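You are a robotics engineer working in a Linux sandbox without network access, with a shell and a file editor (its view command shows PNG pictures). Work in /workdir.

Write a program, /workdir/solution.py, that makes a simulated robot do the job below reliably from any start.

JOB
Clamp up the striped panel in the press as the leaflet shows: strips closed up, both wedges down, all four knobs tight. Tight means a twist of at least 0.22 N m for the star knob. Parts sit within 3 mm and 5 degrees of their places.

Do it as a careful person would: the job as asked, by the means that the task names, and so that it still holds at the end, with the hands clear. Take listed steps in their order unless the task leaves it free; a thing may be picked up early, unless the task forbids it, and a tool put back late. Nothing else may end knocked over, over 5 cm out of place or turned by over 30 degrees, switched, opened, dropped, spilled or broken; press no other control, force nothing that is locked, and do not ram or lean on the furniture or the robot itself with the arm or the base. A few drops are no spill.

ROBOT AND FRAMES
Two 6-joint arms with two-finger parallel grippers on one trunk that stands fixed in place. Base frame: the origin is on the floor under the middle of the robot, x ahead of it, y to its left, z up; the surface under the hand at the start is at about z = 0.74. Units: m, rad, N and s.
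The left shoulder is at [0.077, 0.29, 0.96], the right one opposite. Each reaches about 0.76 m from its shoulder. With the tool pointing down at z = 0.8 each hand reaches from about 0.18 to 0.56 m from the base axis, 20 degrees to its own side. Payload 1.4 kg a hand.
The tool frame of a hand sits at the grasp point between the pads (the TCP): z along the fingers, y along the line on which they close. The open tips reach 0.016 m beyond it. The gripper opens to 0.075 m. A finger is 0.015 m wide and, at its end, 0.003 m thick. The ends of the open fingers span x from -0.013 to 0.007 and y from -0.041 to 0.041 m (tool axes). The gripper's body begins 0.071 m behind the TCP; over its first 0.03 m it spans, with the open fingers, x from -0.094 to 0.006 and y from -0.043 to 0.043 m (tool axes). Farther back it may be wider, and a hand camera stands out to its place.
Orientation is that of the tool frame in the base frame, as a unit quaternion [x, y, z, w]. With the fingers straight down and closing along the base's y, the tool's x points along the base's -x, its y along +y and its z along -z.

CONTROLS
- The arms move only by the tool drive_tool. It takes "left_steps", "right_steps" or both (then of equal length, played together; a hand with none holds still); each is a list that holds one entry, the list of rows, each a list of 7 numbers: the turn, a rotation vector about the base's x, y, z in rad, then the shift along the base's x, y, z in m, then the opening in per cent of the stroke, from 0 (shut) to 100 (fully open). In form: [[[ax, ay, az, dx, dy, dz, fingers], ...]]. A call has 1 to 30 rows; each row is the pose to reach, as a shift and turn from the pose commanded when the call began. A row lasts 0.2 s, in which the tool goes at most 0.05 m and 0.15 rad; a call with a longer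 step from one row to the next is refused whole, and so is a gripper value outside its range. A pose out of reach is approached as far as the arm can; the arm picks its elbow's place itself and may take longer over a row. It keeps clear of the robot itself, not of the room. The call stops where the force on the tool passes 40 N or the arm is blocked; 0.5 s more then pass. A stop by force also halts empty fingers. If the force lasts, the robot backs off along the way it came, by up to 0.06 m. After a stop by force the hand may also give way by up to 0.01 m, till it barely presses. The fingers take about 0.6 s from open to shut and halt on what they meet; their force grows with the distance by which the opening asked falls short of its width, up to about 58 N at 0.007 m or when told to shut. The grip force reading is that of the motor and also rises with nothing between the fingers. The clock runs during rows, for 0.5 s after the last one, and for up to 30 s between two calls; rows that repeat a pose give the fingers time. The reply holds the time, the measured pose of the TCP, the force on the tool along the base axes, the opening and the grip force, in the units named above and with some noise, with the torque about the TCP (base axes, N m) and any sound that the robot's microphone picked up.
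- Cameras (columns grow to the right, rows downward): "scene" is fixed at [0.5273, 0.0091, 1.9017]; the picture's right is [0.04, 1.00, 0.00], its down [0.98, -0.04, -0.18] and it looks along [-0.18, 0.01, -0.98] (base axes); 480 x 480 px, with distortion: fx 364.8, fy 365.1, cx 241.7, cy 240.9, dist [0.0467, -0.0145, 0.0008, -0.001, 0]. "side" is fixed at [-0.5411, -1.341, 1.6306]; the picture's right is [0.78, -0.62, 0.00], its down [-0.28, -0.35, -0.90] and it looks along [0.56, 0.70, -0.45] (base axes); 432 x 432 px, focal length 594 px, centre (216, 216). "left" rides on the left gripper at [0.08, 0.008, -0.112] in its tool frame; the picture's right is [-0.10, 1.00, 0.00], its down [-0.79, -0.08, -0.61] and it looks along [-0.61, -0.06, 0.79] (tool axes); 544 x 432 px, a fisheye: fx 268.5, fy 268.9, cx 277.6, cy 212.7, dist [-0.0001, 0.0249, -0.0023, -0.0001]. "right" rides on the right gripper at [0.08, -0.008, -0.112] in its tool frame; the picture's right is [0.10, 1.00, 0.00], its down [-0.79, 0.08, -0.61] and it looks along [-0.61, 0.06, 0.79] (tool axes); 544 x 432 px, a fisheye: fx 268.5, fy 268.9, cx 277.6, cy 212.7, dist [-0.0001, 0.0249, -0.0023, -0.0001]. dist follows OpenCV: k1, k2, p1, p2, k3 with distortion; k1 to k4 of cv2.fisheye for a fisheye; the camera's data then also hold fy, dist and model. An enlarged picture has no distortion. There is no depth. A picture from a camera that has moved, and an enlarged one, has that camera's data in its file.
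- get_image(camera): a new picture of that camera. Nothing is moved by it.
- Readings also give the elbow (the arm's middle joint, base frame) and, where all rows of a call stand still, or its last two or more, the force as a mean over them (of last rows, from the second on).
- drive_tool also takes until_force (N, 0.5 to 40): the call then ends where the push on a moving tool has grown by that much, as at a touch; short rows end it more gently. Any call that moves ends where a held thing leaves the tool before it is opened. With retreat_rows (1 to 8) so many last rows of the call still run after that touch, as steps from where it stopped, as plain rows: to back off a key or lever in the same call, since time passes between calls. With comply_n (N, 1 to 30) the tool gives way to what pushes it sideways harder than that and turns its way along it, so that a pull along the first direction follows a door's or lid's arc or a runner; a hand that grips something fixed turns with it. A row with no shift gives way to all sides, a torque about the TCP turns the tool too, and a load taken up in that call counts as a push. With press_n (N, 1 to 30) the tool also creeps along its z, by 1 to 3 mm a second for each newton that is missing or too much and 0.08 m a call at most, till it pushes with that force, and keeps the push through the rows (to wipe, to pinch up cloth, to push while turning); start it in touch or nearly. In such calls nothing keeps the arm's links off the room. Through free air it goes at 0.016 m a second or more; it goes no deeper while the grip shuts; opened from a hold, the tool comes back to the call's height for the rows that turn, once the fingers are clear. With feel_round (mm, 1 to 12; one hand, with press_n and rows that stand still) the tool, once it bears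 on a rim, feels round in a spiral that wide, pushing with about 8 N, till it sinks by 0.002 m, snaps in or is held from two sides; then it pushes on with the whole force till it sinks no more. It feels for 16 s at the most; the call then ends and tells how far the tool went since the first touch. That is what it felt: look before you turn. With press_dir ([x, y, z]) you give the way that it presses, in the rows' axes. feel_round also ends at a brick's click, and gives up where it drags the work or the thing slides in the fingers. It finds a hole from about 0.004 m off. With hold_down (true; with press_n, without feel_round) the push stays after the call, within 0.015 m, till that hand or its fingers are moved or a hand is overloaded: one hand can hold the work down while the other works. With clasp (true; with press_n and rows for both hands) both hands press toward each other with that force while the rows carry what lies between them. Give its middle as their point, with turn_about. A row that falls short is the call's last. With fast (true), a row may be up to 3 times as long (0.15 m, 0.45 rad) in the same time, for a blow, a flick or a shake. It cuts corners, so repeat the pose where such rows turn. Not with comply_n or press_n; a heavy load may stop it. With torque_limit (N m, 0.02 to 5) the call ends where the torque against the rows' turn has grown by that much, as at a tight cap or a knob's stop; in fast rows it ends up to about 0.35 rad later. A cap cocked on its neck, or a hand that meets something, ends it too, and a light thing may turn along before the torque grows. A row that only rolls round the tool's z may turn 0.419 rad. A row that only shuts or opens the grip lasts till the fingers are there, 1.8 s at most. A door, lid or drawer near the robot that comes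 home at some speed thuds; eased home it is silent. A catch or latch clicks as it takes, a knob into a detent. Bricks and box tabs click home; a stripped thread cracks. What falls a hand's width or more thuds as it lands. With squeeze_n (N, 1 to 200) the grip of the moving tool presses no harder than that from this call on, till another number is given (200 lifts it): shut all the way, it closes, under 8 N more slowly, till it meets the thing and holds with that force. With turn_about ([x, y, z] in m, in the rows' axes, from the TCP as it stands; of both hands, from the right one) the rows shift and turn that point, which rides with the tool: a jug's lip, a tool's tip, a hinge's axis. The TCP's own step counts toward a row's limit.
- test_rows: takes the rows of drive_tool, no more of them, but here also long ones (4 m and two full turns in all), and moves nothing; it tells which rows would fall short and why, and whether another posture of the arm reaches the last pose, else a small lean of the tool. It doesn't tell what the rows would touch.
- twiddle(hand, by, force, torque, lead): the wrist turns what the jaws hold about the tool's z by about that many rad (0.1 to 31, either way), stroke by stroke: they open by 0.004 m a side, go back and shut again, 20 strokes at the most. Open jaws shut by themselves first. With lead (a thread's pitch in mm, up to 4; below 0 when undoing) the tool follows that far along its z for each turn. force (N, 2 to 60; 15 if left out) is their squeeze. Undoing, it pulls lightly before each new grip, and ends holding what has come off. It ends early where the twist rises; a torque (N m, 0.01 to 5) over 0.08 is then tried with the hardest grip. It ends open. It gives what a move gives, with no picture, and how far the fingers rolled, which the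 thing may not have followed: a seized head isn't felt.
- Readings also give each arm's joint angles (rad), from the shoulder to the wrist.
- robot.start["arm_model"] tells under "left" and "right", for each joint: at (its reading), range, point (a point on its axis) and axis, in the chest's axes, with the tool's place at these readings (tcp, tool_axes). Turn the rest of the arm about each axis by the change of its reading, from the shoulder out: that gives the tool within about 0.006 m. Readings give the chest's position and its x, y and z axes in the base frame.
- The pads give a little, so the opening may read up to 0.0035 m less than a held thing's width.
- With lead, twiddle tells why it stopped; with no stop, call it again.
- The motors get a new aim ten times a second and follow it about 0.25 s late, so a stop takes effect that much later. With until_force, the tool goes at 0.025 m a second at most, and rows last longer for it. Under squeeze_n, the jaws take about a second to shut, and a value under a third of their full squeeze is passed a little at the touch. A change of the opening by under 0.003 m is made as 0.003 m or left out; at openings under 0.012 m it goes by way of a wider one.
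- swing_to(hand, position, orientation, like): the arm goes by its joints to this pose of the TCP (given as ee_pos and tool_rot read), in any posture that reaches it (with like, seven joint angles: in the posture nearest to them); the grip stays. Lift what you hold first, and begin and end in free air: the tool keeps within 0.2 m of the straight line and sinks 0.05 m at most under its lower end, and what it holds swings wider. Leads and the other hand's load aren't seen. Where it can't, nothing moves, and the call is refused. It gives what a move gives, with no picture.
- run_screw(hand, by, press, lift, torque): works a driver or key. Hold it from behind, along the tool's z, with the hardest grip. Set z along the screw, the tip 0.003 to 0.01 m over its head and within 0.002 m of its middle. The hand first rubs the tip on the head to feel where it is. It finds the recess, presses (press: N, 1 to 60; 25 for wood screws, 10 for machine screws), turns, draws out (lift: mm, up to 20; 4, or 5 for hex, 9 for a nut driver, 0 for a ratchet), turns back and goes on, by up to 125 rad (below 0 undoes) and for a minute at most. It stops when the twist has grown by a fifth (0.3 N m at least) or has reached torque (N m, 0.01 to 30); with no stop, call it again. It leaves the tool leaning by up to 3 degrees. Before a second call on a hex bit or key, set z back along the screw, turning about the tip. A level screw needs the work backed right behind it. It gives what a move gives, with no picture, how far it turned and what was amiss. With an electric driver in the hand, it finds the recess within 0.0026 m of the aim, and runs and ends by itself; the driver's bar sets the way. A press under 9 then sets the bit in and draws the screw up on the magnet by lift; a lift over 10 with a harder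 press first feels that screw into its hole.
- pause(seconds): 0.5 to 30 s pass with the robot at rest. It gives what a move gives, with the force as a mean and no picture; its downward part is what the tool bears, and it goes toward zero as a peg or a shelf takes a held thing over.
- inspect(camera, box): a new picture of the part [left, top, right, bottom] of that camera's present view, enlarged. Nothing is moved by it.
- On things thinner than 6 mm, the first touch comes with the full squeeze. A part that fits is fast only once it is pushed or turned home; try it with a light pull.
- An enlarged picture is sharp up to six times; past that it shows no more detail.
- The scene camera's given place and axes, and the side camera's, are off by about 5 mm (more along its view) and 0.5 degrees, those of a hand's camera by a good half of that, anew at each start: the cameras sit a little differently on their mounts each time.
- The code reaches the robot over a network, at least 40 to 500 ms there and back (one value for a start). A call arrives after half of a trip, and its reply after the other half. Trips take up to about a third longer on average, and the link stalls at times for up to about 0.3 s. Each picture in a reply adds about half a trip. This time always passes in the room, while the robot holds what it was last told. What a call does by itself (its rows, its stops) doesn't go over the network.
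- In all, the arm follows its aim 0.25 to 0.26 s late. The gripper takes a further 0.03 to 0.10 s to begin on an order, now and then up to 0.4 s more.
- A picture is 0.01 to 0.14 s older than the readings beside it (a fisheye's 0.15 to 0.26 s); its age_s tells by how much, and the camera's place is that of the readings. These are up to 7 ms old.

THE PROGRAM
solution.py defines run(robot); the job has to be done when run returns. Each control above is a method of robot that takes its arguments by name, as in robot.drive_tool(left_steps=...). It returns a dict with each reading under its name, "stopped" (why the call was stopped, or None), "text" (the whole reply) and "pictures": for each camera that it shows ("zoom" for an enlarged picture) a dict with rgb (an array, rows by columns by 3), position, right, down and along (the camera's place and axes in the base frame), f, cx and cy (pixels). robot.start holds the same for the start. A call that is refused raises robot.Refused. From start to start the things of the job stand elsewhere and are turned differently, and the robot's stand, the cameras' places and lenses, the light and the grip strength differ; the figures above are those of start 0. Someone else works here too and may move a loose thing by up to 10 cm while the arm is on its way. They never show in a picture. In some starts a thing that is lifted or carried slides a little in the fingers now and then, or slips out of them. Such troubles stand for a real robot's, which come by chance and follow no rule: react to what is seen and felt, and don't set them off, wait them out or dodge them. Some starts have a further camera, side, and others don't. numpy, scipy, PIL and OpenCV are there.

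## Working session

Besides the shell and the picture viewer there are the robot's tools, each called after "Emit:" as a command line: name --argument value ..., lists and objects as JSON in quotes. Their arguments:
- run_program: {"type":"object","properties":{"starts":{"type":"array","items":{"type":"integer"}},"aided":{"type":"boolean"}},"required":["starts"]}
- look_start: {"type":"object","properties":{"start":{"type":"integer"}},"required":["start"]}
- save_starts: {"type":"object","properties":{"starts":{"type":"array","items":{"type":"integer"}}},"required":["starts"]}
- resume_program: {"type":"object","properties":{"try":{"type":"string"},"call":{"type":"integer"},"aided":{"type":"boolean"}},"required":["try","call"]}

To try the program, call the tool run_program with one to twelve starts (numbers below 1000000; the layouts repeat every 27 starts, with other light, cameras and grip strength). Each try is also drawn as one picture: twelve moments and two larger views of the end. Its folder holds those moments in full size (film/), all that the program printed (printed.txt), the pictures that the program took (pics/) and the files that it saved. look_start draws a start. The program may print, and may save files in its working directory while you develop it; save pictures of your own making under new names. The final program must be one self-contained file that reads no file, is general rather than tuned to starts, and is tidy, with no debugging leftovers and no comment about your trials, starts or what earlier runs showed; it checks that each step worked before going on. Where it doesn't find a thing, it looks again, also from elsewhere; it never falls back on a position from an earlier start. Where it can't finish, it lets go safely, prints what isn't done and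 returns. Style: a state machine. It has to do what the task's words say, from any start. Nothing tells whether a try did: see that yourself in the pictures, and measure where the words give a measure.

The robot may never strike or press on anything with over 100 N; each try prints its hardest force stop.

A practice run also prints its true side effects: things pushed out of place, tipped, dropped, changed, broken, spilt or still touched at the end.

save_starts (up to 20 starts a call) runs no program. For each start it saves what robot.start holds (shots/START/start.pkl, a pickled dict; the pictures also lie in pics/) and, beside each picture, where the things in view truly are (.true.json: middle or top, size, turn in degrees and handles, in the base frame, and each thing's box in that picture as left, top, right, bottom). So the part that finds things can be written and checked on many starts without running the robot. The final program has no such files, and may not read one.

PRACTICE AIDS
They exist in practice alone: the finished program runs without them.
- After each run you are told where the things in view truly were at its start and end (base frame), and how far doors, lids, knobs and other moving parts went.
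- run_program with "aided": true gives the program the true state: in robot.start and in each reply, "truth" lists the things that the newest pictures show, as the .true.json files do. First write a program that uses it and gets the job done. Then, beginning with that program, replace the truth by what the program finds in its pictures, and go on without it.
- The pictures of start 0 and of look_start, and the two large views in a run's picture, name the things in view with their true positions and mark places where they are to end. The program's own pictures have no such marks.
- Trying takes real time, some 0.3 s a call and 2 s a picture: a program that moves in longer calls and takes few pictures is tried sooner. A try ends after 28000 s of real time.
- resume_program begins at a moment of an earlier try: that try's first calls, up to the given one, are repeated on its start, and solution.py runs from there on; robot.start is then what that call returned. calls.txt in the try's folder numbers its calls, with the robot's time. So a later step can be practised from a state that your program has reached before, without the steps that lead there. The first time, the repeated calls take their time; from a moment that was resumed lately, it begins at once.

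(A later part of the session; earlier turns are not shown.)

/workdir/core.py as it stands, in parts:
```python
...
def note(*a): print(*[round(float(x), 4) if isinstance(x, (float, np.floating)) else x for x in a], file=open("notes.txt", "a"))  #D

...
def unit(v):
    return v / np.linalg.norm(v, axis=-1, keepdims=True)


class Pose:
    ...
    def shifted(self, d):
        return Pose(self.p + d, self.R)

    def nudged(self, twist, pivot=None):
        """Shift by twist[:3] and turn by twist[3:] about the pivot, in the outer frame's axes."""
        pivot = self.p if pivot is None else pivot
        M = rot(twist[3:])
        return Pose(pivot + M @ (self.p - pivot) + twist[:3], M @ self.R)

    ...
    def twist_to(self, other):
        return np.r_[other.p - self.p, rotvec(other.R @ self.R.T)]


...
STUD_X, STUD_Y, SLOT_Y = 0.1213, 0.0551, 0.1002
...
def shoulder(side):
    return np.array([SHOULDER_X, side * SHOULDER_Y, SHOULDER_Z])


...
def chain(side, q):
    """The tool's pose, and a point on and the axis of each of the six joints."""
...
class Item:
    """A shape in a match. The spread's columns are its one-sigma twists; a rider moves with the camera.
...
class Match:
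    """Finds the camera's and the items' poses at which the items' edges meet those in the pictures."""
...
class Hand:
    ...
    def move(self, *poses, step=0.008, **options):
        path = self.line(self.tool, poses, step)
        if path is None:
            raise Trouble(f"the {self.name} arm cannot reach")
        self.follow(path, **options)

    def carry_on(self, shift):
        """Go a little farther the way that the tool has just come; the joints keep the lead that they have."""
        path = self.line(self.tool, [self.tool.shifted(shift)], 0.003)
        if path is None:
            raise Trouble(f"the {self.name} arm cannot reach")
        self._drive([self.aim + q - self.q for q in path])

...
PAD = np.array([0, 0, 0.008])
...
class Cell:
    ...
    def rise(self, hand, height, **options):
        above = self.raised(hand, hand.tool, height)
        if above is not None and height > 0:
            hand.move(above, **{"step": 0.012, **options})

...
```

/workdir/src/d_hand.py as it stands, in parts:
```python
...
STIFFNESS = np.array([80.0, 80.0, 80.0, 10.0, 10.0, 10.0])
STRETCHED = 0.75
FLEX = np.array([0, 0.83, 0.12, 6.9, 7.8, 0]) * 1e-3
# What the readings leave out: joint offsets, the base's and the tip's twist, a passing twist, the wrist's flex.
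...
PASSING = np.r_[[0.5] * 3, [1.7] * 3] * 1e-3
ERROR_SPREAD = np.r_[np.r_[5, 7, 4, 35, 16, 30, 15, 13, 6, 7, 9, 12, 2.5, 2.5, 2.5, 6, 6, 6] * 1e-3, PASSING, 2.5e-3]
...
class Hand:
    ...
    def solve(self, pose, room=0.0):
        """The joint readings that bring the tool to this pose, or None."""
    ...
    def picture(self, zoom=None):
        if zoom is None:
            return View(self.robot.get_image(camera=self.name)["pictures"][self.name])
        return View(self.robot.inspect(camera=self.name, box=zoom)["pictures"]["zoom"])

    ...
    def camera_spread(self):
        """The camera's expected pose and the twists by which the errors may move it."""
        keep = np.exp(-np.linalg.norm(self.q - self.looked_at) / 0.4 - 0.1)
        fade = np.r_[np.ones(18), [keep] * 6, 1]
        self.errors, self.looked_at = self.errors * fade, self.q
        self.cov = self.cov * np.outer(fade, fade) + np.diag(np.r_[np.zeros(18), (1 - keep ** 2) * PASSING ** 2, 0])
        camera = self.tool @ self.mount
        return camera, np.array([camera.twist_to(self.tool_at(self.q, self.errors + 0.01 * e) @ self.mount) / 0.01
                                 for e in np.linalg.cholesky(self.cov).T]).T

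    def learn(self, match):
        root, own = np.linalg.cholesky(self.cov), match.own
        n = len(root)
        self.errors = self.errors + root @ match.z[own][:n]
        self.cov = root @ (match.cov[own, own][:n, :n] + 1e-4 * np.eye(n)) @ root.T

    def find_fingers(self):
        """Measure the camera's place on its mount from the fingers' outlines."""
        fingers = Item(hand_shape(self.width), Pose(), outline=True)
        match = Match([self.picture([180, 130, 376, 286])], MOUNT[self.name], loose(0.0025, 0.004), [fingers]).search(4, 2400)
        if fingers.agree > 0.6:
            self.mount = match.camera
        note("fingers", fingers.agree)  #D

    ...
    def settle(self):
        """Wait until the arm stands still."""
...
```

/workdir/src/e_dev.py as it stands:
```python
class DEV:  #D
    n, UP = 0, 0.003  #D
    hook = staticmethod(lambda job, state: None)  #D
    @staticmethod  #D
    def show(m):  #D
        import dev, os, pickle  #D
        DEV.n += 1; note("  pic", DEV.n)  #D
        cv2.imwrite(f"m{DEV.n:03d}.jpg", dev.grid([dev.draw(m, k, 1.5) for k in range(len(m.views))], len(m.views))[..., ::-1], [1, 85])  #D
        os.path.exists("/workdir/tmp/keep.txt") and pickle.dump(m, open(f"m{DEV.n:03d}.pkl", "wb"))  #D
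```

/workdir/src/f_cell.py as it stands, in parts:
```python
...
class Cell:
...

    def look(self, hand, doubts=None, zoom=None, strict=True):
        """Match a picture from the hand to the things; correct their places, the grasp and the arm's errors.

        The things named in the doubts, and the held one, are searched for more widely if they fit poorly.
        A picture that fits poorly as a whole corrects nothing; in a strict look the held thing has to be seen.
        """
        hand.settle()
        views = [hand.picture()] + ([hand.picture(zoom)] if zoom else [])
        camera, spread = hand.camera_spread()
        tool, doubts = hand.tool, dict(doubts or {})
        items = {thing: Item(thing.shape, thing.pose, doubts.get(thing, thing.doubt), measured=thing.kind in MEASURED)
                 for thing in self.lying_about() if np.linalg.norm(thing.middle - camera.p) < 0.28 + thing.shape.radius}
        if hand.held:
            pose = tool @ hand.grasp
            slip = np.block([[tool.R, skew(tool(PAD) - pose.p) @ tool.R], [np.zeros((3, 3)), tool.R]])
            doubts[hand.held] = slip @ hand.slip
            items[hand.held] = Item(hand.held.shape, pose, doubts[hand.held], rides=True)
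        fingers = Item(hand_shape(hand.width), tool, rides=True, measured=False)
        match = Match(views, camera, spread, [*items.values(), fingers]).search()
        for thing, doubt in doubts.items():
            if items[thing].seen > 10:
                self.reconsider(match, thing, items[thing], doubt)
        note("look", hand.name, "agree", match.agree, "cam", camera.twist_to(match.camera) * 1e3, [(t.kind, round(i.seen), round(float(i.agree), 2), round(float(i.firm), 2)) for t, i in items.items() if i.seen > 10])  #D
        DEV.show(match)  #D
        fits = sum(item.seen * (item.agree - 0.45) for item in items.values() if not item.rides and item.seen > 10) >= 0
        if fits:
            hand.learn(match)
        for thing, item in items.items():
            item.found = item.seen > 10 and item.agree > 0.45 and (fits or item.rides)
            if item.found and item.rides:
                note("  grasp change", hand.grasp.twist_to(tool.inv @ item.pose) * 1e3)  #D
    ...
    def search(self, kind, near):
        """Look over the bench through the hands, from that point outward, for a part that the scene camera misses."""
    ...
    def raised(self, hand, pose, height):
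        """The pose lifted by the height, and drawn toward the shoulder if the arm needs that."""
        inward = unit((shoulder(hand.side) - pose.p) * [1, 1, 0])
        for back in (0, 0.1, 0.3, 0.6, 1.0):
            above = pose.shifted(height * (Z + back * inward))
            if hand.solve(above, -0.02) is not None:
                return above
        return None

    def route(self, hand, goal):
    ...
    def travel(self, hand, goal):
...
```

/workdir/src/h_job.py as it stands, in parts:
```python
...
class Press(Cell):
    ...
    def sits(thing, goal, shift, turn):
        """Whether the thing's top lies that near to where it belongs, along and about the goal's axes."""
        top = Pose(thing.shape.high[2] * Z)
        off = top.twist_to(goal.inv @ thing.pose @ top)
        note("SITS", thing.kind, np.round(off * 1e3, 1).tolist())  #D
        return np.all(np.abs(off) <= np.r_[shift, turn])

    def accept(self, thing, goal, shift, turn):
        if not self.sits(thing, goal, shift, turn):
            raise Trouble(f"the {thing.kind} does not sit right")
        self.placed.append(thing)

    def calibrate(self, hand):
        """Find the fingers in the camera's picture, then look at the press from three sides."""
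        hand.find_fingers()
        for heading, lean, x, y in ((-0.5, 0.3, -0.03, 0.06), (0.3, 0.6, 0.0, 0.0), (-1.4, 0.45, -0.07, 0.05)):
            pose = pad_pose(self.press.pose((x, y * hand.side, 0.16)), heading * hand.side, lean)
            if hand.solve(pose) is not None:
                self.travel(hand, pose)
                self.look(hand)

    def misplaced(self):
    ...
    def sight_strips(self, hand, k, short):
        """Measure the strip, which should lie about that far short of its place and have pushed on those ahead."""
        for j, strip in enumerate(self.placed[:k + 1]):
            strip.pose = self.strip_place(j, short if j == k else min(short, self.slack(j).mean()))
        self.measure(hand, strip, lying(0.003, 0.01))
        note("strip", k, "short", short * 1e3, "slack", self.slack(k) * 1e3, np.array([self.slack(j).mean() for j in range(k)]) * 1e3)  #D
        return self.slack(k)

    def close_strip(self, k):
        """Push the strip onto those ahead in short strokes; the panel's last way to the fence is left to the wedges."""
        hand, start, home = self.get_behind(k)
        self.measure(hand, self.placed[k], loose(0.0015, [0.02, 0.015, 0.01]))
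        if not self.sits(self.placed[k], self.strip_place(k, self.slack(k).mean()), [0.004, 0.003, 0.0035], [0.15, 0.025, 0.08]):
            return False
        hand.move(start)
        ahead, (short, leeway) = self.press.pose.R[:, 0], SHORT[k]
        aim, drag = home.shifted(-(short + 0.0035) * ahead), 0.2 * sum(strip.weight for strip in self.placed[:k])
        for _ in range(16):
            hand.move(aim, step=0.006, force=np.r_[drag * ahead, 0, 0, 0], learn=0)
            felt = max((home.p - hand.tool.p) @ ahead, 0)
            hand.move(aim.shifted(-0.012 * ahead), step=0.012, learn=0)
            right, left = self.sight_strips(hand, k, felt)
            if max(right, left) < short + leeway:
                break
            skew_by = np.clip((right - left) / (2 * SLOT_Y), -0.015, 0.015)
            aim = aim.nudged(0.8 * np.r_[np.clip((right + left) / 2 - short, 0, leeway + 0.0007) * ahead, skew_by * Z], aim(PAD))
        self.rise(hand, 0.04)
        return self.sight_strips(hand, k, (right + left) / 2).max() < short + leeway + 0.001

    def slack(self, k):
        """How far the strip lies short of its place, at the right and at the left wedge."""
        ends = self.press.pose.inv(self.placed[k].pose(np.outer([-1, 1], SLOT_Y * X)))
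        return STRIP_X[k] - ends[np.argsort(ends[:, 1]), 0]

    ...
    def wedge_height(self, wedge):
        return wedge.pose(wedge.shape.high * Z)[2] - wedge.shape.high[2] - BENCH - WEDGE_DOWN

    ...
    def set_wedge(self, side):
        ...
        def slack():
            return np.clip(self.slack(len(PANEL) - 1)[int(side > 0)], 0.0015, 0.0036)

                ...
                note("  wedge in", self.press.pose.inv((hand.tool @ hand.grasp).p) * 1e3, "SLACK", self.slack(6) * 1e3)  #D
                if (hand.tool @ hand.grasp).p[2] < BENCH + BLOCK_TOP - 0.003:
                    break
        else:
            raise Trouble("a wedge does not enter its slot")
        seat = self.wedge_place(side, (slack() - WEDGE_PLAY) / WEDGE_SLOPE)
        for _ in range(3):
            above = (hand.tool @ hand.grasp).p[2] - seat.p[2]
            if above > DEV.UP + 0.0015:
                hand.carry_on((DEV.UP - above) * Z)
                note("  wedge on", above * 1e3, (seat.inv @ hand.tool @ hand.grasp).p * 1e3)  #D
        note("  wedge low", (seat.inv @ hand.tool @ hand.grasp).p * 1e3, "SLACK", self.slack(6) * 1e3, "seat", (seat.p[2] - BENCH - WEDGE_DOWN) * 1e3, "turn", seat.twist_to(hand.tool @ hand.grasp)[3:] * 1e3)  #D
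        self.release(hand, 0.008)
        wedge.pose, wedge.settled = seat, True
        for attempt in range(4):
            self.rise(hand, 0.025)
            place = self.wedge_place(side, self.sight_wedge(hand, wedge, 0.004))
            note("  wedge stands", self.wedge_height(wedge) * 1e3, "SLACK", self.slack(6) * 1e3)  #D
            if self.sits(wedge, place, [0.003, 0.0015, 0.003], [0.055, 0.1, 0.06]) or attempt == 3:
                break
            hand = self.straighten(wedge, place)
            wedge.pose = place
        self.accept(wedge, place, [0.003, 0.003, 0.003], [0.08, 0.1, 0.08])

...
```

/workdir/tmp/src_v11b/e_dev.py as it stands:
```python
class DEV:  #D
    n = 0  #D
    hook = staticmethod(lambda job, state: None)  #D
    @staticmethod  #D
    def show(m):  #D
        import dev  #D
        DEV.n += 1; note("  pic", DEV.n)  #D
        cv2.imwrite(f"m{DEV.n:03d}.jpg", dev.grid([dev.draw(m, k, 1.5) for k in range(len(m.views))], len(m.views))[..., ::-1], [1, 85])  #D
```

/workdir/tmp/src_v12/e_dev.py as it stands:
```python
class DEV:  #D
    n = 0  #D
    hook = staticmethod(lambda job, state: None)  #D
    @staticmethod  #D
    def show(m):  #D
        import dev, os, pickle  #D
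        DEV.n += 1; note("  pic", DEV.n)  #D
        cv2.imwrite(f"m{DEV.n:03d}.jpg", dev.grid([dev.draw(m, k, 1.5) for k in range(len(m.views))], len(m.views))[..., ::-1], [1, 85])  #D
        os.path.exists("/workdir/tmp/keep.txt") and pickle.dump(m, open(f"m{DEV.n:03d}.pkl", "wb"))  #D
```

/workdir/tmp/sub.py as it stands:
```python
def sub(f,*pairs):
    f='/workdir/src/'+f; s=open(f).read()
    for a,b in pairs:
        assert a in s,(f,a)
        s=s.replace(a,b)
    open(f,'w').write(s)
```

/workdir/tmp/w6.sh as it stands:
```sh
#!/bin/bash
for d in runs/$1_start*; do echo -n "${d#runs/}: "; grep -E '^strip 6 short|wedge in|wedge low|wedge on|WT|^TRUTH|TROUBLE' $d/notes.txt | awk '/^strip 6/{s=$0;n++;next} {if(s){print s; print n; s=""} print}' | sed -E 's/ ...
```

```bash
cd /workdir; cd tmp; python - <<'E'
from sub import sub
sub('f_cell.py',
('''    def look(self, hand, doubts=None, zoom=None, strict=True):
        """Match a picture from the hand to the things; correct their places, the grasp and the arm's errors.

        The things named in the doubts, and the held one, are searched for more widely if they fit poorly.
        A picture that fits poorly as a whole corrects nothing; in a strict look the held thing has to be seen.
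        """
        hand.settle()
        views = [hand.picture()] + ([hand.picture(zoom)] if zoom else [])
        camera, spread = hand.camera_spread()
        tool, doubts = hand.tool, dict(doubts or {})
        items =''','''    def compare(self, hand, views, doubts):
        """Match the hand's pictures to the things near it; the held one is added to the doubts."""
        camera, spread = hand.camera_spread()
        tool = hand.tool
        items ='''),
('''        match = Match(views, camera, spread, [*items.values(), fingers]).search()
        for thing, doubt''','''        return Match(views, camera, spread, [*items.values(), fingers]).search(), items

    def look(self, hand, doubts=None, zoom=None, strict=True):
        """Look through the hand and correct the things' places, the grasp and the arm's errors.

        The things named in the doubts, and the held one, are searched for more widely if they fit poorly.
        A picture that fits poorly as a whole corrects nothing; in a strict look the held thing has to be seen.
        """
        hand.settle()
        views, doubts = [hand.picture()] + ([hand.picture(zoom)] if zoom else []), dict(doubts or {})
        match, items = self.compare(hand, views, doubts)
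        if self.press in items and hand.regain(match, items[self.press]):
            match, items = self.compare(hand, views, doubts)
        tool = hand.tool
        for thing, doubt'''),
('"cam", camera.twist_to(match.camera)','"cam", match.start.twist_to(match.camera)'))
sub('d_hand.py',
('''        camera = self.tool @ self.mount
        return camera, np.array(''','''        joints = chain(self.side, self.q)[1]
        reach = self.tool.R.T @ unit(joints[3] - joints[1]) * SHORTFALL * (STRETCHED / self.q[2]) ** 4
        self.cov[18:21, 18:21] += (1 - keep ** 2) * np.outer(reach, reach)
        camera = self.tool @ self.mount
        return camera, np.array('''),
('''STRETCHED = 0.75
''','''# The elbow's bend below which the arm follows loosely, and how unsure its reach is there.
STRETCHED, SHORTFALL = 0.75, 0.0012
'''),
('''    def find_fingers(self):''','''    def regain(self, match, landmark):
        """Where a fixed thing in good view fits poorly, doubt what has been learned and match it alone; true if that helps."""
        if landmark.seen < 150 or landmark.agree > 0.65:
            return False
        trusted, self.cov = self.cov, self.cov + np.diag((0.2 * ERROR_SPREAD + np.r_[np.zeros(18), 3 * PASSING, 0]) ** 2)
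        items = [Item(item.shape, item.start, rides=item.rides, measured=item is landmark) for item in match.items]
        errors, wide = self.errors, Match(match.views, *self.camera_spread(), items).search()
        note("  REGAIN", landmark.agree, "->", wide.agree, wide.start.twist_to(wide.camera) * 1e3)  #D
        if wide.agree < max(landmark.agree + 0.15, 0.72):
            self.errors, self.cov = errors, trusted
            return False
        self.learn(wide)
        return True

    def find_fingers(self):'''))
sub('h_job.py',
('''            if hand.solve(pose) is not None:
                self.travel(hand, pose)
                self.look(hand)
''','''            inward = unit((shoulder(hand.side) - pose.p) * [1, 1, 0])
            for tool in (pose.shifted(back * inward) for back in np.arange(0, 0.08, 0.01)):
                if (q := hand.solve(tool)) is not None and q[2] > STRETCHED + 0.1:
                    self.travel(hand, tool)
                    self.look(hand)
                    break
'''))
E
cd ..; ./freeze.sh; tmp/w6.sh 085 | grep -v 470
```

```text
085_start459: TROUBLE a narrow walnut has been moved|s6 [3.0 3.4]|10|in [-100.1 -100.1 38.4] [1.7 3.9]|on 7.5|low [0.0 0.2 3.1] [1.7 3.9] seat 6.6 turn [-1.4 0.9 -3.0]|0.0=1.5|-0.7=0.5|in [-100.5 99.9 39.5] [1.2 3.2]|low [0.6 -0.2 -1.3] [1.2 3.2] seat 16.5 turn [6.1 5.4 2.5]|13.3=14.5|10.6=11.5|T we[-98,-100,46] we[-100,100,57]|10.5=11.5|7.3=8.5|7.1=8.5|7.3=7.5|2.8=3.5|0.5=1.5|T we[-98,-100,44] we[-98,100,47]|

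085_start462: TROUBLE the wide walnut is not where it was expected|TROUBLE the right arm stopped: stopped in row 12 (right hand): the held thing left the tool; the commanded pose is now the measured one|TROUBLE the left arm stopped: stopped in row 6 (left hand): the held thing left the tool; the commanded pose is now the measured one|s6 [3.8 2.8]|8|in [-101.4 -99.5 40.8] [3.2 3.]|low [-0.2 0.6 0.4] [3.2 3.] seat 16.1 turn [6.1 16.2 -1.0]|14.7=15.5|11.5=12.5|in [-100.9 101.3 40.5] [3.4 2.8]|low [-0.2 1.1 2.4] [3.4 2.8] seat 13.7 turn [2.6 6.6 -0.7]|10.3=11.5|T we[-100,101,57] we[-100,-100,58]|11.1=12.5|7.4=7.5|7.1=7.5|6.8=6.5|6.7=5.5|1.2=1.5|8.2=9.5|5.7=5.5|4.1=5.5|4.2=5.5|4.9=4.5|3.1=4.5|3.2=2.5|1.8=2.5|-0.1=0.5|T we[-98,100,46] we[-98,-100,46]|

085_start464: s6 [3.9 1.9]|6|TROUBLE the is not where it was expected|in [-101.2 -100.1 40.5] [3.3 2.0]|low [-0.0 0.1 -0.5] [3.3 2.0] seat 16.7 turn [-4.9 9.6 -0.3]|14.5=15.5|13.4=14.5|in [-101.4 100.4 39.7] [3.4 1.6]|on 9.1|on 4.8|low [-0.8 1.3 2.9] [3.4 1.6] seat 6.2 turn [-1.8 17.4 4.9]|0.3=1.5|2.0=0.5|T we[-98,100,46] we[-100,-100,59]|12.5=13.5|10.1=10.5|9.4=9.5|8.3=8.5|8.9=7.5|5.1=5.5|3.5=3.5|3.2=3.5|1.5=1.5|-3.0=-2.5|T we[-98,-100,47] we[-98,100,43]|

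085_start465: s6 [3.3 3.0]|7|in [-100.9 -99.5 39.7] [2.8 3.3]|low [-0.2 0.6 1.7] [2.8 3.3] seat 13.7 turn [2.1 12.2 -0.7]|13.0=13.5|in [-102.1 98.9 40.6] [3.6 2.6]|low [-1.5 -1.3 3.7] [3.6 2.6] seat 12.6 turn [-3.9 7.3 -1.4]|10.9=11.5|9.8=10.5|T we[-100,-99,59] we[-100,101,56]|12.6=13.5|11.2=11.5|9.2=9.5|7.7=8.5|6.1=6.5|4.3=4.5|7.2=8.5|7.5=8.5|7.3=8.5|6.8=6.5|4.0=3.5|3.5=4.5|0.7=1.5|1.7=2.5|3.2=2.5|3.0=2.5|2.7=1.5|1.0=1.5|T we[-98,-99,46] we[-98,100,47]|

085_start467: TROUBLE a narrow walnut has been moved|s6 [3.4 3.3]|7|in [-100.8 -99.4 41.1] [2.9 3.5]|low [0.0 0.7 2.3] [2.9 3.5] seat 14.5 turn [2.9 -1.2 5.8]|13.5=14.5|in [-101.8 99.8 43.1] [3.8 3.2]|low [-0.7 -0.3 2.4] [3.8 3.2] seat 16.4 turn [3.9 0.7 -0.0]|13.1=14.5|T we[-100,99,60] we[-100,-99,60]|13.2=14.5|11.5=11.5|10.5=10.5|7.9=8.5|7.4=7.5|7.4=5.5|3.9=4.5|11.8=12.5|10.5=11.5|8.1=8.5|7.1=5.5|3.3=3.5|2.5=2.5|1.5=1.5|3.1=3.5|2.5=2.5|2.3=2.5|2.4=2.5|0.2=0.5|T we[-98,99,46] we[-98,-99,47]|

085_start468: s6 [3.7 2.2]|7|in [-101.0 -102.5 38.1] [3.1 3.8]|low [-0.0 -2.3 -2.1] [3.1 3.8] seat 15.9 turn [-3.2 4.9 -4.0]|-2.0=-0.5|-2.5=-1.5|in [-100.5 98.8 41.6] [1.0 2.2]|on 7.3|low [0.0 -0.8 2.7] [1.0 2.2] seat 10.0 turn [2.0 7.1 1.0]|7.9=8.5|4.8=6.5|T we[-98,-100,44] we[-99,100,52]|4.8=6.5|6.0=5.5|5.0=4.5|2.0=3.5|0.9=1.5|T we[-98,100,47] we[-98,-100,43]|


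085_start473: s6 [3.6 3.7]|8|in [-100.9 -99.2 42.5] [3.2 3.7]|low [0.2 0.9 1.7] [3.2 3.7] seat 16.4 turn [-2.2 3.3 -4.9]|12.7=13.5|in [-102.1 100.2 38.4] [3.7 3.3]|low [-0.9 0.0 -2.7] [3.7 3.3] seat 16.8 turn [4.4 37.6 1.2]|13.3=14.5|T we[-100,100,60] we[-100,-98,58]|12.0=12.5|10.4=11.5|9.5=9.5|7.8=8.5|4.3=4.5|12.2=13.5|11.6=12.5|9.8=10.5|8.1=8.5|8.0=6.5|3.6=4.5|2.8=3.5|2.4=2.5|2.2=2.5|2.1=2.5|-0.2=0.5|3.0=3.5|0.3=0.5|T we[-98,99,46] we[-98,-98,45]|

085_start475: TROUBLE the narrow walnut is not where it was expected|TROUBLE a narrow walnut has been moved|s6 [3.5 1.8]|8|in [-101.0 -99.4 42.5] [3.3 1.6]|low [0.1 0.7 1.3] [3.3 1.6] seat 16.8 turn [3.6 0.9 0.6]|14.3=15.5|13.1=14.5|in [-100.3 100.1 40.7] [3.5 1.7]|on 9.8|on 5.5|low [0.5 -0.6 2.3] [3.5 1.7] seat 6.5 turn [0.5 2.3 -1.6]|2.0=3.5|T we[-99,100,49] we[-100,-101,60]|13.3=14.5|13.6=12.5|10.0=10.5|7.8=7.5|7.6=7.5|7.0=7.5|7.3=5.5|3.2=3.5|3.4=3.5|2.6=2.5|3.8=2.5|2.5=0.5|-0.5=-0.5|0.1=0.5|T we[-98,100,46] we[-98,-101,45]|

085_start478: s6 [3.3 3.8]|3|in [-100.9 -100.4 40.1] [2.8 3.8]|low [-0.1 -0.2 1.7] [2.8 3.8] seat 14.0 turn [3.5 13.7 -2.]|5.7=6.5|4.2=5.5|3.1=4.5|in [-100.8 99.7 40.2] [1.9 3.0]|low [0.0 -0.4 0.9] [1.9 3.0] seat 15.0 turn [0.7 17.0 -0.2]|-0.4=0.5|T we[-98,-100,48] we[-98,100,46]|1.5=2.5|T we[-98,-100,48] we[-98,100,46]|
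```

```bash
cd /workdir; for s in 478 468; do grep -vE 'guess|still|^CALL|twist|^SITS|grasp ch' runs/085_start$s/notes.txt | sed -n '/STATE SET_WEDGE/,/STATE DRIVE/p' | sed -n '/gripped/,$p' | sed -E "s/\('(narrow ash|narrow walnut|wide walnut|bar|knob)', [^)]*\),? ?//g; s/  +/ /g" | cut -c1-230 | head -60; echo; done
```

```text
gripped wedge 0.0291 0.03 off [-0.82 -0.2 0.19]
move right 3 dq [-1.08 5.04 3.5 2.7 -4.04 -0.24] dp [-2.07 1.03 -4.31] F [ 1. 0. -2.7] [-0.03 -0.02 -0.02] w 0.0291
look right agree 0.8618 cam [-0.15 -0.1 -0.2 -0.3 0.18 -0.05] [('wedge', 94, 0.81, 0.19)]
 pic 68
move right 21 dq [ 1.15 7.45 -6.94 0.16 0.01 2.65] dp [ 1.09 0.64 -1.7 ] F [-2.9 -1.1 2.2] [0.08 0.04 0.02] w 0.0291
look right agree 0.9019 cam [ 0.11 -0.14 0.52 1.44 1.77 -0.76] [('press', 24, 1.0, 0.0), ('wedge', 147, 0.8, 0.74), ('wedge', 94, 0.82, 0.08)]
 pic 69
move right 5 dq [ 2.29 -10.35 2.14 3.53 2.38 -2.42] dp [0.22 0.71 4.26] F [-0.7 -0.2 3.5] [ 0.04 0.08 -0.07] w 0.0291
move right 3 dq [ 0.11 -4.52 5.48 -4.11 0.01 0.13] dp [-0.06 0.04 0.68] F [ 5. 2.3 -1.8] [-0.02 -0.06 -0.03] w 0.049
move right 12 dq [-0.73 2.12 2.16 -7.26 -1.39 3.99] dp [ 0.87 0.06 -1.24] F [-3.1 -0.1 2.3] [-0.05 0.13 -0.07] w 0.075
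look right agree 0.9303 cam [ 0.18 0.09 0.2 1.15 -0.45 -0.29] [('press', 220, 0.88, 0.0), ('wide ash', 48, 0.75, 0.43), ('wedge', 147, 0.94, 0.86), ('wedge', 147, 0.87, 0.72)]
 pic 70
SLOPE right 0.79 0.51 147 turned by 0 [ 0.52 -0.3 0.74]
FETCH wedge right lean 0.15 cost 0 0 [ 0.52 -0.3 0.74] 0.0 direct
move right 25 dq [ 1.19 -0.38 1.01 -1.42 5.48 5.57] dp [-0.13 -0.38 0.03] F [ 1.5 -0.3 1.3] [-0.02 0.05 -0.01] w 0.0461
look right agree 0.9616 cam [-0.13 -0.07 0.19 -0.16 1.63 -0.7 ] [('press', 244, 0.99, 0.0), ('wedge', 147, 0.88, 0.76), ('wedge', 104, 0.99, 0.97)]
 pic 71
pick wedge seen off [-0.42 0.75 0. -0. 0. -4.49] 0.98
move right 4 dq [-0.92 -7.43 11.24 -3.2 -1.75 -1.01] dp [-1.68 -0.17 0.59] F [-0.7 -0.2 1. ] [-0.06 0.03 0.02] w 0.0461
move right 3 dq [-0.71 -0.64 -8.55 6.76 1.97 -1.1 ] dp [ 1.34 -0.63 2.34] F [-4.4 -0.3 0.5] [0.05 0.07 0.02] w 0.0461
move right 2 dq [-0.98 3.04 0.06 -3.56 -2.19 2.83] dp [ 0.18 -0.07 -1.41] F [ 7.6 0. -1.5] [-0.12 0.04 0.06] w 0.0461
arrived [-0.88 0.42 -3.24] [ 7.6 0. -1.5]
gripped wedge 0.0291 0.03 off [0.07 1.35 3.66]
move right 3 dq [ 0.03 6.36 -2.13 0.75 -0.01 0.16] dp [-0.45 -0. -2.3 ] F [ 0.2 1. -2.4] [-0.07 -0.06 0.03] w 0.0291
look right agree 0.9163 cam [ 0.43 0.4 -0.23 -1.43 -1.19 0.21] [('press', 258, 0.93, 0.0), ('wedge', 147, 0.89, 0.76), ('wedge', 95, 0.83, 0.18)]
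 pic 72
move right 22 dq [ 1.31 3.25 -2.98 -1.45 -0.57 -1.94] dp [ 0.76 0.78 -0.5 ] F [ 0. -0.3 1.5] [0.01 0.07 0.04] w 0.0291
look right agree 0.9166 cam [-0.48 -0.06 0.25 0.45 -1.04 -1.6 ] [('press', 653, 0.9, 0.0), ('wide ash', 178, 0.98, 0.96), ('wide ash', 70, 0.91, 0.13), ('wedge', 96, 0.75, 0.15)]
 pic 73
move right 3 dq [2.49 0.24 0.88 0.59 2.97 0.13] dp [-0.6 0.25 -0.28] F [-2.7 -0.7 -0.1] [-0.07 0.05 -0.03] w 0.0291
look right agree 0.9213 cam [-0.17 -0.23 -0.58 -0.74 0.62 -0.45] [('press', 632, 0.9, 0.0), ('wide ash', 162, 0.98, 0.95), ('wide ash', 41, 0.92, 0.46), ('wedge', 97, 0.75, 0.15)]
 pic 74
 wedge miss [-0.9 -0.33 -0. ] [ 0.83 5.95 1.33 -1.35] SLACK [2.83 3.73]
move right 3 dq [-0.07 3.81 -0.87 1.64 1.28 1.38] dp [-0.41 -0.33 -1.13] F [-0.2 -0.3 -2.8] [-0.01 -0.06 -0.06] w 0.0291
move right 3 dq [-2.32 1.36 1.43 -1.61 -1.51 -3.8 ] dp [-0.04 -0.83 -0.8 ] F [-0.1 0.1 1.8] [-0.08 0.05 0.01] w 0.0291
look right agree 0.9105 cam [-0.16 -0.28 -0.14 -0.2 0.2 0.13] [('press', 633, 0.88, 0.0), ('wide ash', 165, 0.98, 0.97), ('wide ash', 42, 0.92, 0.46), ('wedge', 97, 0.74, 0.14)]
 pic 75
 wedge miss [ 0.19 -0.92 -0. ] [ 0.89 0.38 -1.25 -1.58] SLACK [2.83 3.78]
move right 4 dq [-2.29 -2.57 3.75 -3.89 0.06 -0.8 ] dp [ 0.25 -0.86 0.06] F [ 0.5 -1. 1.5] [0.02 0.09 0.03] w 0.0291
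look right agree 0.9219 cam [ 0.09 0.33 0.08 0.08 -0.61 -1.2 ] [('press', 616, 0.9, 0.0), ('wide ash', 165, 0.99, 0.97), ('wide ash', 19, 1.0, 1.0), ('wedge', 76, 0.78, 0.05)]
 pic 76
 wedge in [-100.94 -100.42 40.15] SLACK [2.89 3.8 ]
 wedge low [-0.15 -0.22 1.78] SLACK [2.89 3.8 ] seat 14.069 turn [ 3.53 13.74 -2. ]
move right 3 dq [ 0.25 2.75 -1.16 -2.33 0.03 0.24] dp [ 0.59 0.3 -0.76] F [ 3. 1.4 -2.6] [ 0.07 -0.06 -0.02] w 0.0371
 retry wedge 0.2872 0.0053
look right agree 0.9372 cam [-0.49 0.03 -0.46 0.75 1.41 -0.3 ] [('press', 634, 0.91, 0.0), ('wide ash', 182, 0.99, 0.91), ('wide ash', 64, 0.9, 0.32), ('wedge', 84, 0.99, 0.93)]
 pic 77
 WT 5.7095 [6.5] [-2.66 60.51 -1.42 5.85]
 wedge stands 5.7095 SLACK [1.84 3.96]
move right 4 dq [ 0.54 0.41 -1.91 -2.39 0.54 2.3 ] dp [1.09 0.59 0.25] F [ 0.7 -0.6 2.2] [0.01 0.07 0.01] w 0.044
look right agree 0.9434 cam [ 0.42 0.23 0.66 -0.03 -1.32 0.4 ] [('press', 636, 0.92, 0.0), ('wide ash', 178, 0.98, 0.91), ('wide ash', 62, 0.91, 0.34), ('wedge', 82, 0.86, 0.73)]
 pic 78
move right 2 dq [ 0.85 1.88 1.08 -0.38 1.3 1.48] dp [-0.54 -0.02 -0.9 ] F [0. 0.7 1.1] [-0.04 0.04 -0.02] w 0.044
move right 2 dq [ 0.77 -1.88 5.51 -2.97 1.29 1.38] dp [-0.99 -0.2 -0.54] F [0.2 0.9 0.7] [-0.04 0.07 -0.03] w 0.044
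move right 3 dq [-0.07 0.24 -0.1 -1.48 0.03 0.18] dp [ 0.35 0.1 -0.08] F [-0.2 -0.4 -1.6] [-0.02 -0.09 0. ] w 0.044
look right agree 0.927 cam [-0.09 -0.75 -0.48 0.37 0.74 -0.31] [('press', 636, 0.91, 0.0), ('wide ash', 180, 0.97, 0.95), ('wide ash', 60, 0.91, 0.34), ('wedge', 83, 0.88, 0.5)]
 pic 79
 WT 4.2639 [5.5] [-2.47 22.51 -0.75 -0.38]
 wedge stands 4.2639 SLACK [1.53 3.86]
move right 4 dq [-3.41 2.67 -5.1 1.5 -1.37 -1.42] dp [ 1.38 -0.69 0.21] F [ 0.5 -0.8 1.3] [0.03 0.05 0.03] w 0.044

gripped wedge 0.029 0.03 off [1.75 0.18 0.85]
move right 3 dq [ 0.12 15.38 -14.37 4.18 1.99 0.74] dp [ 0.65 -0.34 -4.71] F [ 7.7 -1.8 -2.3] [0. 0. 0.01] w 0.029
look right agree 0.885 cam [-0.21 0.18 -0.34 0.53 0.15 -0.17] [('wedge', 90, 0.94, 0.79)]
 pic 74
move right 20 dq [12.47 9.04 0.49 -0.63 13.89 17.79] dp [-1.52 1.54 -1.97] F [-0.5 -1.6 1.3] [0.03 0. 0. ] w 0.029
look right agree 0.9098 cam [ 1.05 0.26 -1.38 3.78 -0.63 -1.05] [('press', 590, 0.81, 0.0), ('wide ash', 151, 0.95, 0.91), ('wide ash', 87, 0.88, 0.95), ('wedge', 90, 0.91, 0.81)]
 pic 75
move right 3 dq [ 7.58 4.14 4.83 -3.38 6.2 10.88] dp [-1.88 0.64 -1.89] F [-1.8 0.7 2.3] [-0.05 0.04 -0.09] w 0.029
look right agree 0.8987 cam [ 0.06 0.18 -0.73 1.04 1.71 -0.57] [('press', 608, 0.8, 0.0), ('wide ash', 142, 0.95, 0.83), ('wide ash', 86, 0.97, 0.99), ('wedge', 90, 0.86, 0.56)]
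 pic 76
 wedge miss [-2.18 0.71 -0. ] [ 2.77 -1.43 -3.34 4.08] SLACK [2.8 2.79]
move right 3 dq [ 5.29 -9.9 4.99 -0.1 6.27 6.77] dp [-0.91 0.36 1.48] F [ 0.8 1.8 -3.8] [ 0.07 -0.04 -0.02] w 0.029
move right 4 dq [ 4.73 6.28 7.48 -10.01 -0.35 4.12] dp [-1.89 0.59 -2.76] F [-1.9 -2.3 0.9] [ 0.04 -0.05 0.05] w 0.029
look right agree 0.9047 cam [ 0.16 -0.04 -0.16 0.71 0.15 0.75] [('press', 601, 0.82, 0.0), ('wide ash', 140, 0.96, 0.83), ('wide ash', 86, 0.98, 0.99), ('wedge', 90, 0.91, 0.63)]
 pic 77
 wedge miss [-0.48 -0.1 -0. ] [ 2.81 -1.38 -3.15 -1.82] SLACK [2.79 2.84]
move right 3 dq [-0.07 3.92 1.1 4.16 0.77 2.81] dp [-1.35 -1.06 -1.88] F [-1. 1.2 2. ] [-0.03 0.07 0.01] w 0.029
look right agree 0.8597 cam [ 0.27 -0.47 -0.34 0.7 -0.65 -1.79] [('press', 564, 0.75, 0.0), ('wide ash', 139, 0.79, 0.2), ('wide ash', 73, 0.88, 0.87), ('wedge', 66, 0.94, 0.81)]
 pic 78
 wedge in [-101.09 -102.5 38.13] SLACK [3.18 3.86]
 wedge low [-0.01 -2.3 -2.11] SLACK [3.18 3.86] seat 15.9407 turn [-3.28 4.9 -4.09]
move right 3 dq [ -6.42 -16.24 8.14 -1.76 -0.66 -4.12] dp [ 0.01 -2.39 2.15] F [ 0.6 1.7 -3.2] [ 0.02 -0.05 -0.01] w 0.0367
 retry wedge 0.3261 0.0876
look right agree 0.903 cam [-0.14 0.27 -0.76 3.98 1.63 1.26] [('press', 638, 0.81, 0.0), ('wide ash', 130, 0.95, 0.79), ('wide ash', 130, 0.92, 0.86), ('wedge', 83, 0.55, 0.33)]
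 pic 79
 WT -2.0811 [-0.5] [-3.31 59.37 -0.21 2.32]
 wedge stands -2.0811 SLACK [1.28 3.88]
move right 12 dq [ 2.3 -3. 6.43 -1.39 -1.88 3.04] dp [-1.96 0.39 -0.47] F [0.4 1.7 2. ] [-0.04 0.04 -0.02] w 0.0437
look right agree 0.9442 cam [-0.27 0.05 0.07 -1.18 1.61 -0.5 ] [('press', 624, 0.92, 0.0), ('wide ash', 170, 0.97, 0.95), ('wide ash', 44, 0.95, 0.79), ('wedge', 82, 0.73, 0.48), ]
 pic 80
move right 2 dq [ 3.64 3.56 -1.93 2.92 2.5 1.16] dp [-0.71 0.51 -0.64] F [-2.8 -1.4 2. ] [-0.05 0.1 -0.05] w 0.0437
move right 2 dq [ 3.62 2.58 -3.05 4.88 2.49 1.14] dp [-0.63 0.53 -0.13] F [-1. -0.4 1.4] [-0.06 0.04 -0.03] w 0.0437
move right 3 dq [ 0.08 0.97 -2.56 1.24 0.01 -0.11] dp [0.47 0.22 0.26] F [-0.6 -0.4 -3.6] [ 0.04 -0.1 0.03] w 0.0441
look right agree 0.9375 cam [-0.18 -0.33 -0.5 0.52 0.68 -0.45] [('press', 647, 0.87, 0.0), ('wide ash', 179, 0.99, 0.98), ('wide ash', 44, 0.98, 0.98), ('wedge', 77, 0.96, 0.86), ]
 pic 81
 WT -2.5859 [-1.5] [-3.42 -9.52 -1.31 1.31]
 wedge stands -2.5859 SLACK [0.38 2.73]
STATE SET_WEDGE 382 696.7
FETCH wedge right lean 0.6 cost 0.3908 0 [ 0.66 -0.18 0.74] 0.0 (array([ 0.52, -0.3 , 0.74]), 0.0)
move right 19 dq [-3.68 0.57 8.16 -6.57 0.05 -1.57] dp [-0.3 -2.37 -2.49] F [1.8 1.1 0.4] [0.02 0.03 0.01] w 0.0441
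look right agree 0.8155 cam [-0.9 -0.31 -0.85 0.39 0.01 -0.54] [('press', 91, 0.75, 0.0), ('wide ash', 32, 0.97, 0.1), ('wedge', 110, 0.83, 0.68)]
 pic 82
pick wedge seen off [-0.82 0.25 0. 0. 0. -3.62] 0.75
move right 4 dq [-0.8 -0.11 -5.9 3.4 0.84 -5.12] dp [ 1. -0.6 1.74] F [ 0.6 -0.1 1.8] [0.01 0.1 0.04] w 0.0441
move right 3 dq [-1.1 0.09 -2.13 -2.31 -1.82 1.25] dp [1.17 0. 0.83] F [0.7 1.1 0.3] [-0.02 0.04 0. ] w 0.0441
arrived [0.71 0.25 0.07] [0.7 1.1 0.3]
gripped wedge 0.0259 0.027 off [1.55 0.19 2.18]
move right 3 dq [ -0.08 5.33 13.6 -11.3 -1.86 -0.07] dp [-2.01 -0.25 -6.59] F [-1.6 0.1 -2.1] [ 0. -0.04 -0.02] w 0.0259
look right agree 0.8905 cam [-0.96 -0.05 0.07 -0.35 0.24 0.17] [('press', 92, 0.91, 0.0), ('wide ash', 34, 1.0, 1.0), ('wedge', 84, 0.82, 0.26)]
 pic 83
move right 18 dq [ 0.19 -0.17 6.35 -9.33 -2.43 -0.95] dp [-0.28 0.42 -1.13] F [-1. 0.3 1.8] [0.01 0.06 0.04] w 0.0259
look right agree 0.9202 cam [ 0.2 0.26 1.31 2.16 -0.09 -2.33] [('press', 115, 0.95, 0.0), ('wide ash', 31, 0.94, 0.86), ('wedge', 84, 0.83, 0.28)]
 pic 84
move right 5 dq [ 0.26 -9.49 3.12 3.93 1.62 2.87] dp [-0.4 -0.14 2.9 ] F [-0.9 -0.1 2.8] [0.06 0.15 0.02] w 0.0259
move right 3 dq [ 1.27 -3.12 5.16 0.37 1.67 -0.35] dp [-1.53 0.06 -0.09] F [ 2.4 -0.2 -3.4] [ 0.03 -0.09 0.03] w 0.0458
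move right 27 dq [ 5.08 -9.97 15.05 -13.45 6.89 10.51] dp [-0.87 1.08 0.33] F [1.2 0.2 1.8] [-0.02 0.05 -0.02] w 0.0749
look right agree 0.9096 cam [-0.84 0.97 0.63 1.55 1.33 0.04] [('press', 452, 0.81, 0.0), ('wide ash', 32, 1.0, 1.0), ('wide ash', 66, 0.98, 0.94), ('wedge', 147, 0.97, 0.96)]
 pic 85
SLOPE right 0.95 0.45 147 turned by 0 [ 0.52 -0.3 0.74]
FETCH wedge right lean 0.15 cost 0 0 [ 0.52 -0.3 0.74] 0.0 direct
```

```bash
cd /workdir; for d in runs/085_start* runs/079_start*; do echo -n "${d#runs/}: "; grep -E '^strip [456] short' $d/notes.txt | sed -E 's/([0-9]\.[0-9])[0-9]+/\1/g; s/  +/ /g; s/\[ /[/g; s/ \]/]/g; s/strip (.) short ([^ ]*) slack (\[[^]]*\]).*/\1 \3/' | awk '{if($1!=p){printf "| s%s ",$1;p=$1}; $1=""; printf "%s",$0}'; echo; done
```

```text
085_start459: | s4  [10.4 10.1] [9.1 8.6] [9.1 8.0] [8.2 7.8] [8.4 7.9]| s5  [8.9 8.1] [8.4 8.0] [8.4 7.5] [7.3 7.2] [5.8 5.9] [5.5 5.5]| s6  [6.9 5.5] [5.1 4.6] [4.9 4.4] [5.0 4.5] [4.7 4.4] [4.4 4.3] [3.9 4.1] [3.4 3.9] [3.2 3.6] [3.0 3.4]
085_start462: | s4  [8.0 8.2] [8.1 8.3]| s5  [7.7 7.9] [7.4 7.4] [7.0 6.6] [6.2 6.6] [5.1 4.4] [5.4 4.7]| s6  [4.9 5.1] [4.8 3.0] [4.0 2.9] [4.0 2.9] [3.9 2.8] [3.8 2.7] [3.5 2.8] [3.8 2.8]
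085_start464: | s4  [9.2 8.6] [8.8 8.5] [8.9 8.5]| s5  [8.7 8.3] [8.5 8.1] [7.4 7.1] [7.3 7.1] [6.2 5.9] [5.5 4.5] [5.7 4.5]| s6  [5.1 4.9] [4.7 3.4] [4.4 2.7] [4.1 2.5] [3.0 2.2] [3.9 1.9]
085_start465: | s4  [9.6 8.9] [8.9 8.8] [9.1 8.7]| s5  [8.9 7.8] [8.7 7.6] [8.2 7.3] [7.8 7.3] [7.4 7.1] [6.7 6.9] [6.2 6.2] [4.8 5.2] [5.0 5.3]| s6  [4.5 4.2] [4.5 3.9] [4.3 3.9] [4.2 3.9] [3.6 3.9] [3.2 3.] [3.3 3.0]
085_start467: | s4  [9.5 9.] [8.6 8.5] [8.7 8.4]| s5  [7.7 7.6] [7.7 7.5] [7.5 6.9] [7.2 5.9] [5.5 5.4] [5.4 5.5]| s6  [5.1 4.4] [5.1 4.4] [5.1 4.4] [4.1 3.9] [4.0 3.7] [3.2 3.1] [3.4 3.3]
085_start468: | s4  [10.4 10.1] [9.6 10.0] [9.2 9.6] [8.3 7.6] [8.3 7.5]| s5  [8.4 7.4] [8.0 7.1] [7.3 6.7] [7.1 6.4] [6.5 6.1] [5.7 5.8] [6.0 6.2]| s6  [5.2 3.4] [4.6 2.7] [4.5 2.9] [3.8 2.4] [3.9 2.3] [3.7 2.3] [3.7 2.2]
085_start470: | s4  [10.0 10.4] [8.9 9.1] [8.3 8.4] [8.2 8.3]| s5  [8.2 7.8] [8.0 7.6] [7.4 8.0] [7.1 7.5] [6.3 6.3] [5.5 5.7] [5.2 5.4]| s6  [4.5 4.2] [4.3 3.6] [4.3 3.2] [3.7 3.1] [3.9 3.2]
085_start473: | s4  [8.7 9.4] [8.3 9.1] [8.2 8.4] [8.3 8.4]| s5  [8.9 8.4] [8.8 8.2] [7.7 7.1] [7.2 6.8] [4.9 6.0] [4.9 5.8]| s6  [4.1 3.9] [4.1 3.9] [3.9 3.8] [4.0 3.8] [3.9 3.7] [3.8 3.4] [3.4 3.4] [3.6 3.7]
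085_start475: | s4  [9.7 9.] [9.4 8.7] [9.0 8.4] [7.6 7.9] [7.5 8.0]| s5  [8.0 8.] [7.5 7.0] [7.0 6.3] [6.5 6.1] [5.8 5.4] [6.2 5.8]| s6  [6.9 5.9] [4.7 2.2] [4.9 2.1] [4.7 2.2] [4.3 2.] [4.1 2.0] [3.7 1.9] [3.5 1.8]
085_start478: | s4  [10.5 9.5] [9.8 9.4] [8.1 8.1] [8.2 8.2]| s5  [8.0 7.2] [7.8 7.3] [7.3 6.8] [7. 6.4] [6.0 5.2] [6.1 5.3]| s6  [6.4 6.9] [3.2 3.7] [3.3 3.8]
079_start456: | s4  [9.6 9.4] [9.7 8.9] [8.4 8.2] [8.4 8.3]| s5  [8.2 7.5] [7.5 7.0] [6.8 6.7] [6.5 6.2] [5.4 5.9] [5.9 6.2]| s6  [4.6 4.3] [4.7 4.4] [4.5 4.1] [4.9 4.0] [3.9 4.3] [3.7 4.0] [3.5 3.7] [3.6 3.8]
079_start457: | s4  [9.5 9.1] [8.6 8.8] [8.7 8.9]| s5  [8.0 8.2] [8. 7.7] [7.7 7.2] [7.0 6.3] [4.6 5.2] [4.9 5.5]| s6  [5.5 5.5] [4.3 4.0] [4.1 4.1] [4.2 4.0] [4.1 4.] [3.8 3.9] [3.4 3.8] [3.0 3.2] [3.0 3.3]
079_start458: | s4  [10.0 9.7] [10.0 9.6] [9.4 9.9] [9.0 8.2] [6.8 7.8] [6.9 7.8]| s5  [6.6 7.4] [6.5 7.3] [6.5 6.7] [6.0 5.4] [6.1 5.5]| s6  [5.4 5.1] [5.3 4.2] [5.0 4.2] [4.1 4.0] [3.8 3.8] [3.4 3.6] [3.5 3.7]
079_start459: | s4  [10.5 9.8] [9.7 9.2] [9.1 8.8] [8.8 8.3] [8.8 8.2]| s5  [9.1 8.3] [9.0 8.0] [8.1 7.2] [7.6 7.1] [5.8 5.7] [5.9 5.5]| s6  [5.1 4.5] [5.3 4.6] [5.2 4.3] [4.9 4.2] [3.9 3.7] [3.5 3.6] [3.3 3.5]
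079_start460: | s4  [10.5 10.7] [10.2 10.1] [9.8 8.6] [9.3 8.3] [8.1 7.5] [8.1 7.5]| s5  [8. 7.4] [7.7 6.9] [7.6 6.5] [7.5 6.4] [6.2 6.1] [4.9 4.9] [5.0 5.3]| s6  [5.6 4.4] [4.8 3.3] [4.6 3.1] [4.4 3.0] [4.0 3.1] [4. 2.8] [3.5 2.8] [3.5 2.8]
079_start461: | s4  [10.4 9.9] [9.7 9.7] [9.2 8.8] [8.8 7.9] [8.8 8.0]| s5  [8.5 7.7] [7.3 7.4] [6.4 6.2] [5.5 5.6] [5.5 5.7]| s6  [5.0 3.7] [5.0 3.7] [4.6 3.7] [4.4 3.6] [4.3 3.6] [4.3 3.5] [4.0 3.5] [3.7 3.5] [3.8 3.5]
079_start462: | s4  [9.7 9.6] [9.6 9.5] [9.2 8.7] [7.9 7.6] [8.1 7.7]| s5  [7.6 7.4] [7.6 7.3] [6.6 6.1] [4.7 4.8] [4.8 5.1]| s6  [5.6 5.8] [4.1 2.9] [2.9 2.2] [2.9 2.2]
079_start463: | s4  [9.9 9.7] [9.8 9.4] [8.8 8.8] [8.8 8.6]| s5  [8.5 8.3] [8.2 7.7] [7.2 7.4] [7.0 7.0] [6.5 6.2] [5.7 5.2] [5.8 5.3]| s6  [5.3 4.2] [5.4 4.0] [4.9 4.1] [3.7 3.5] [3.8 3.6]
079_start464: | s4  [10.3 9.9] [9.3 9.2] [9.3 8.8] [8.4 8.1] [8.4 8.3]| s5  [8.3 8.1] [7.5 7.2] [6.8 6.3] [6.6 6.1] [5.9 4.8] [6.0 5.1]| s6  [8.0 7.4] [4.7 2.3] [4.3 1.9] [4.0 2.2] [3.4 2.2] [4.1 1.7]
079_start465: | s4  [9.5 9.5] [9.4 9.1] [8.9 7.8] [9.0 7.9]| s5  [8.7 7.5] [8.4 7.5] [6.9 6.4] [6.4 5.8] [5.0 4.9] [5.2 5.3]| s6  [6.6 5.5] [4.6 2.9] [4.4 2.9] [4.2 2.8] [3.8 2.5] [3.6 2.7] [3.8 2.6]
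079_start466: | s4  [10.4 9.2] [10.0 9.2] [8.9 8.6] [9.0 8.6]| s5  [8.8 8.2] [8.4 8.0] [7.6 7.4] [6.3 5.9] [4.9 4.7] [4.9 4.7]| s6  [5.9 6.3] [4.4 4.0] [4.1 3.3] [4.2 3.3] [4.2 3.2] [3.4 3.1] [3.8 3.1]
079_start467: | s4  [9.2 9.3] [9.2 8.7] [8.8 8.1] [9.0 8.2]| s5  [8.8 7.8] [8.7 7.6] [8.2 7.0] [6.9 6.7] [5.8 5.8] [5.8 6.0]| s6  [5.4 4.2] [5.3 2.5] [4.8 2.4] [4.4 2.2] [4.2 2.0] [3.9 2.0] [3.6 1.8] [3.6 1.9]
```

```bash
cd /workdir; cd tmp; python - <<'E'
from sub import sub
sub('h_job.py',
('''        for _ in range(16):
            hand.move(aim, step=0.006, force''','''        for stroke in range(20):
            hand.move(aim, step=0.006, force'''),
('''            right, left = self.sight_strips(hand, k, felt)
            if max(right, left) < short + leeway:
                break
            skew_by = np.clip((right - left) / (2 * SLOT_Y), -0.015, 0.015)
            aim = aim.nudged(0.8 * np.r_[np.clip((right + left) / 2 - short, 0, leeway + 0.0007) * ahead, skew_by * Z], aim(PAD))
        self.rise(hand, 0.04)
        return self.sight_strips(hand, k, (right + left) / 2).max() < short + leeway + 0.001
''','''            slack = self.sight_strips(hand, k, felt)
            if slack.max() < short + leeway:
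                break
            steps = np.maximum(0.7 * (slack - short), -0.0005)
            skew_by = np.clip((steps[0] - steps[1]) / 0.08, -0.012, 0.012)
            advance = np.clip(steps.mean(), 0, leeway + (0.0004 if stroke else -0.0006))
            aim = aim.nudged(np.r_[advance * ahead, skew_by * Z], aim(PAD))
        self.rise(hand, 0.04)
        return self.sight_strips(hand, k, slack.mean()).max() < short + leeway + 0.001
'''),
('''            if above > DEV.UP + 0.0015:
                hand.carry_on((DEV.UP - above) * Z)
''','''            if above > 0.0045:
                hand.carry_on((0.003 - above) * Z)
'''),
('''            if self.sits(wedge, place, [0.003, 0.0015, 0.003], [0.055, 0.1, 0.06]) or attempt == 3:
''','''            leeway = 1 if self.wedge_height(wedge) > 0.003 else 1.6
            if self.sits(wedge, place, [0.003, 0.0015 * leeway, 0.003], [0.055 * leeway, 0.1, 0.06]) or attempt == 3:
'''),
("self.accept(wedge, place, [0.003, 0.003, 0.003], [0.08, 0.1, 0.08])","self.accept(wedge, place, [0.003, 0.003, 0.003], [0.09, 0.1, 0.08])"))
sub('e_dev.py',("n, UP = 0, 0.003  #D","n = 0  #D"))
E
cd ..; ./freeze.sh; rm -rf tmp/src_v13; cp -r src tmp/src_v13
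```

```text
(no output)
```

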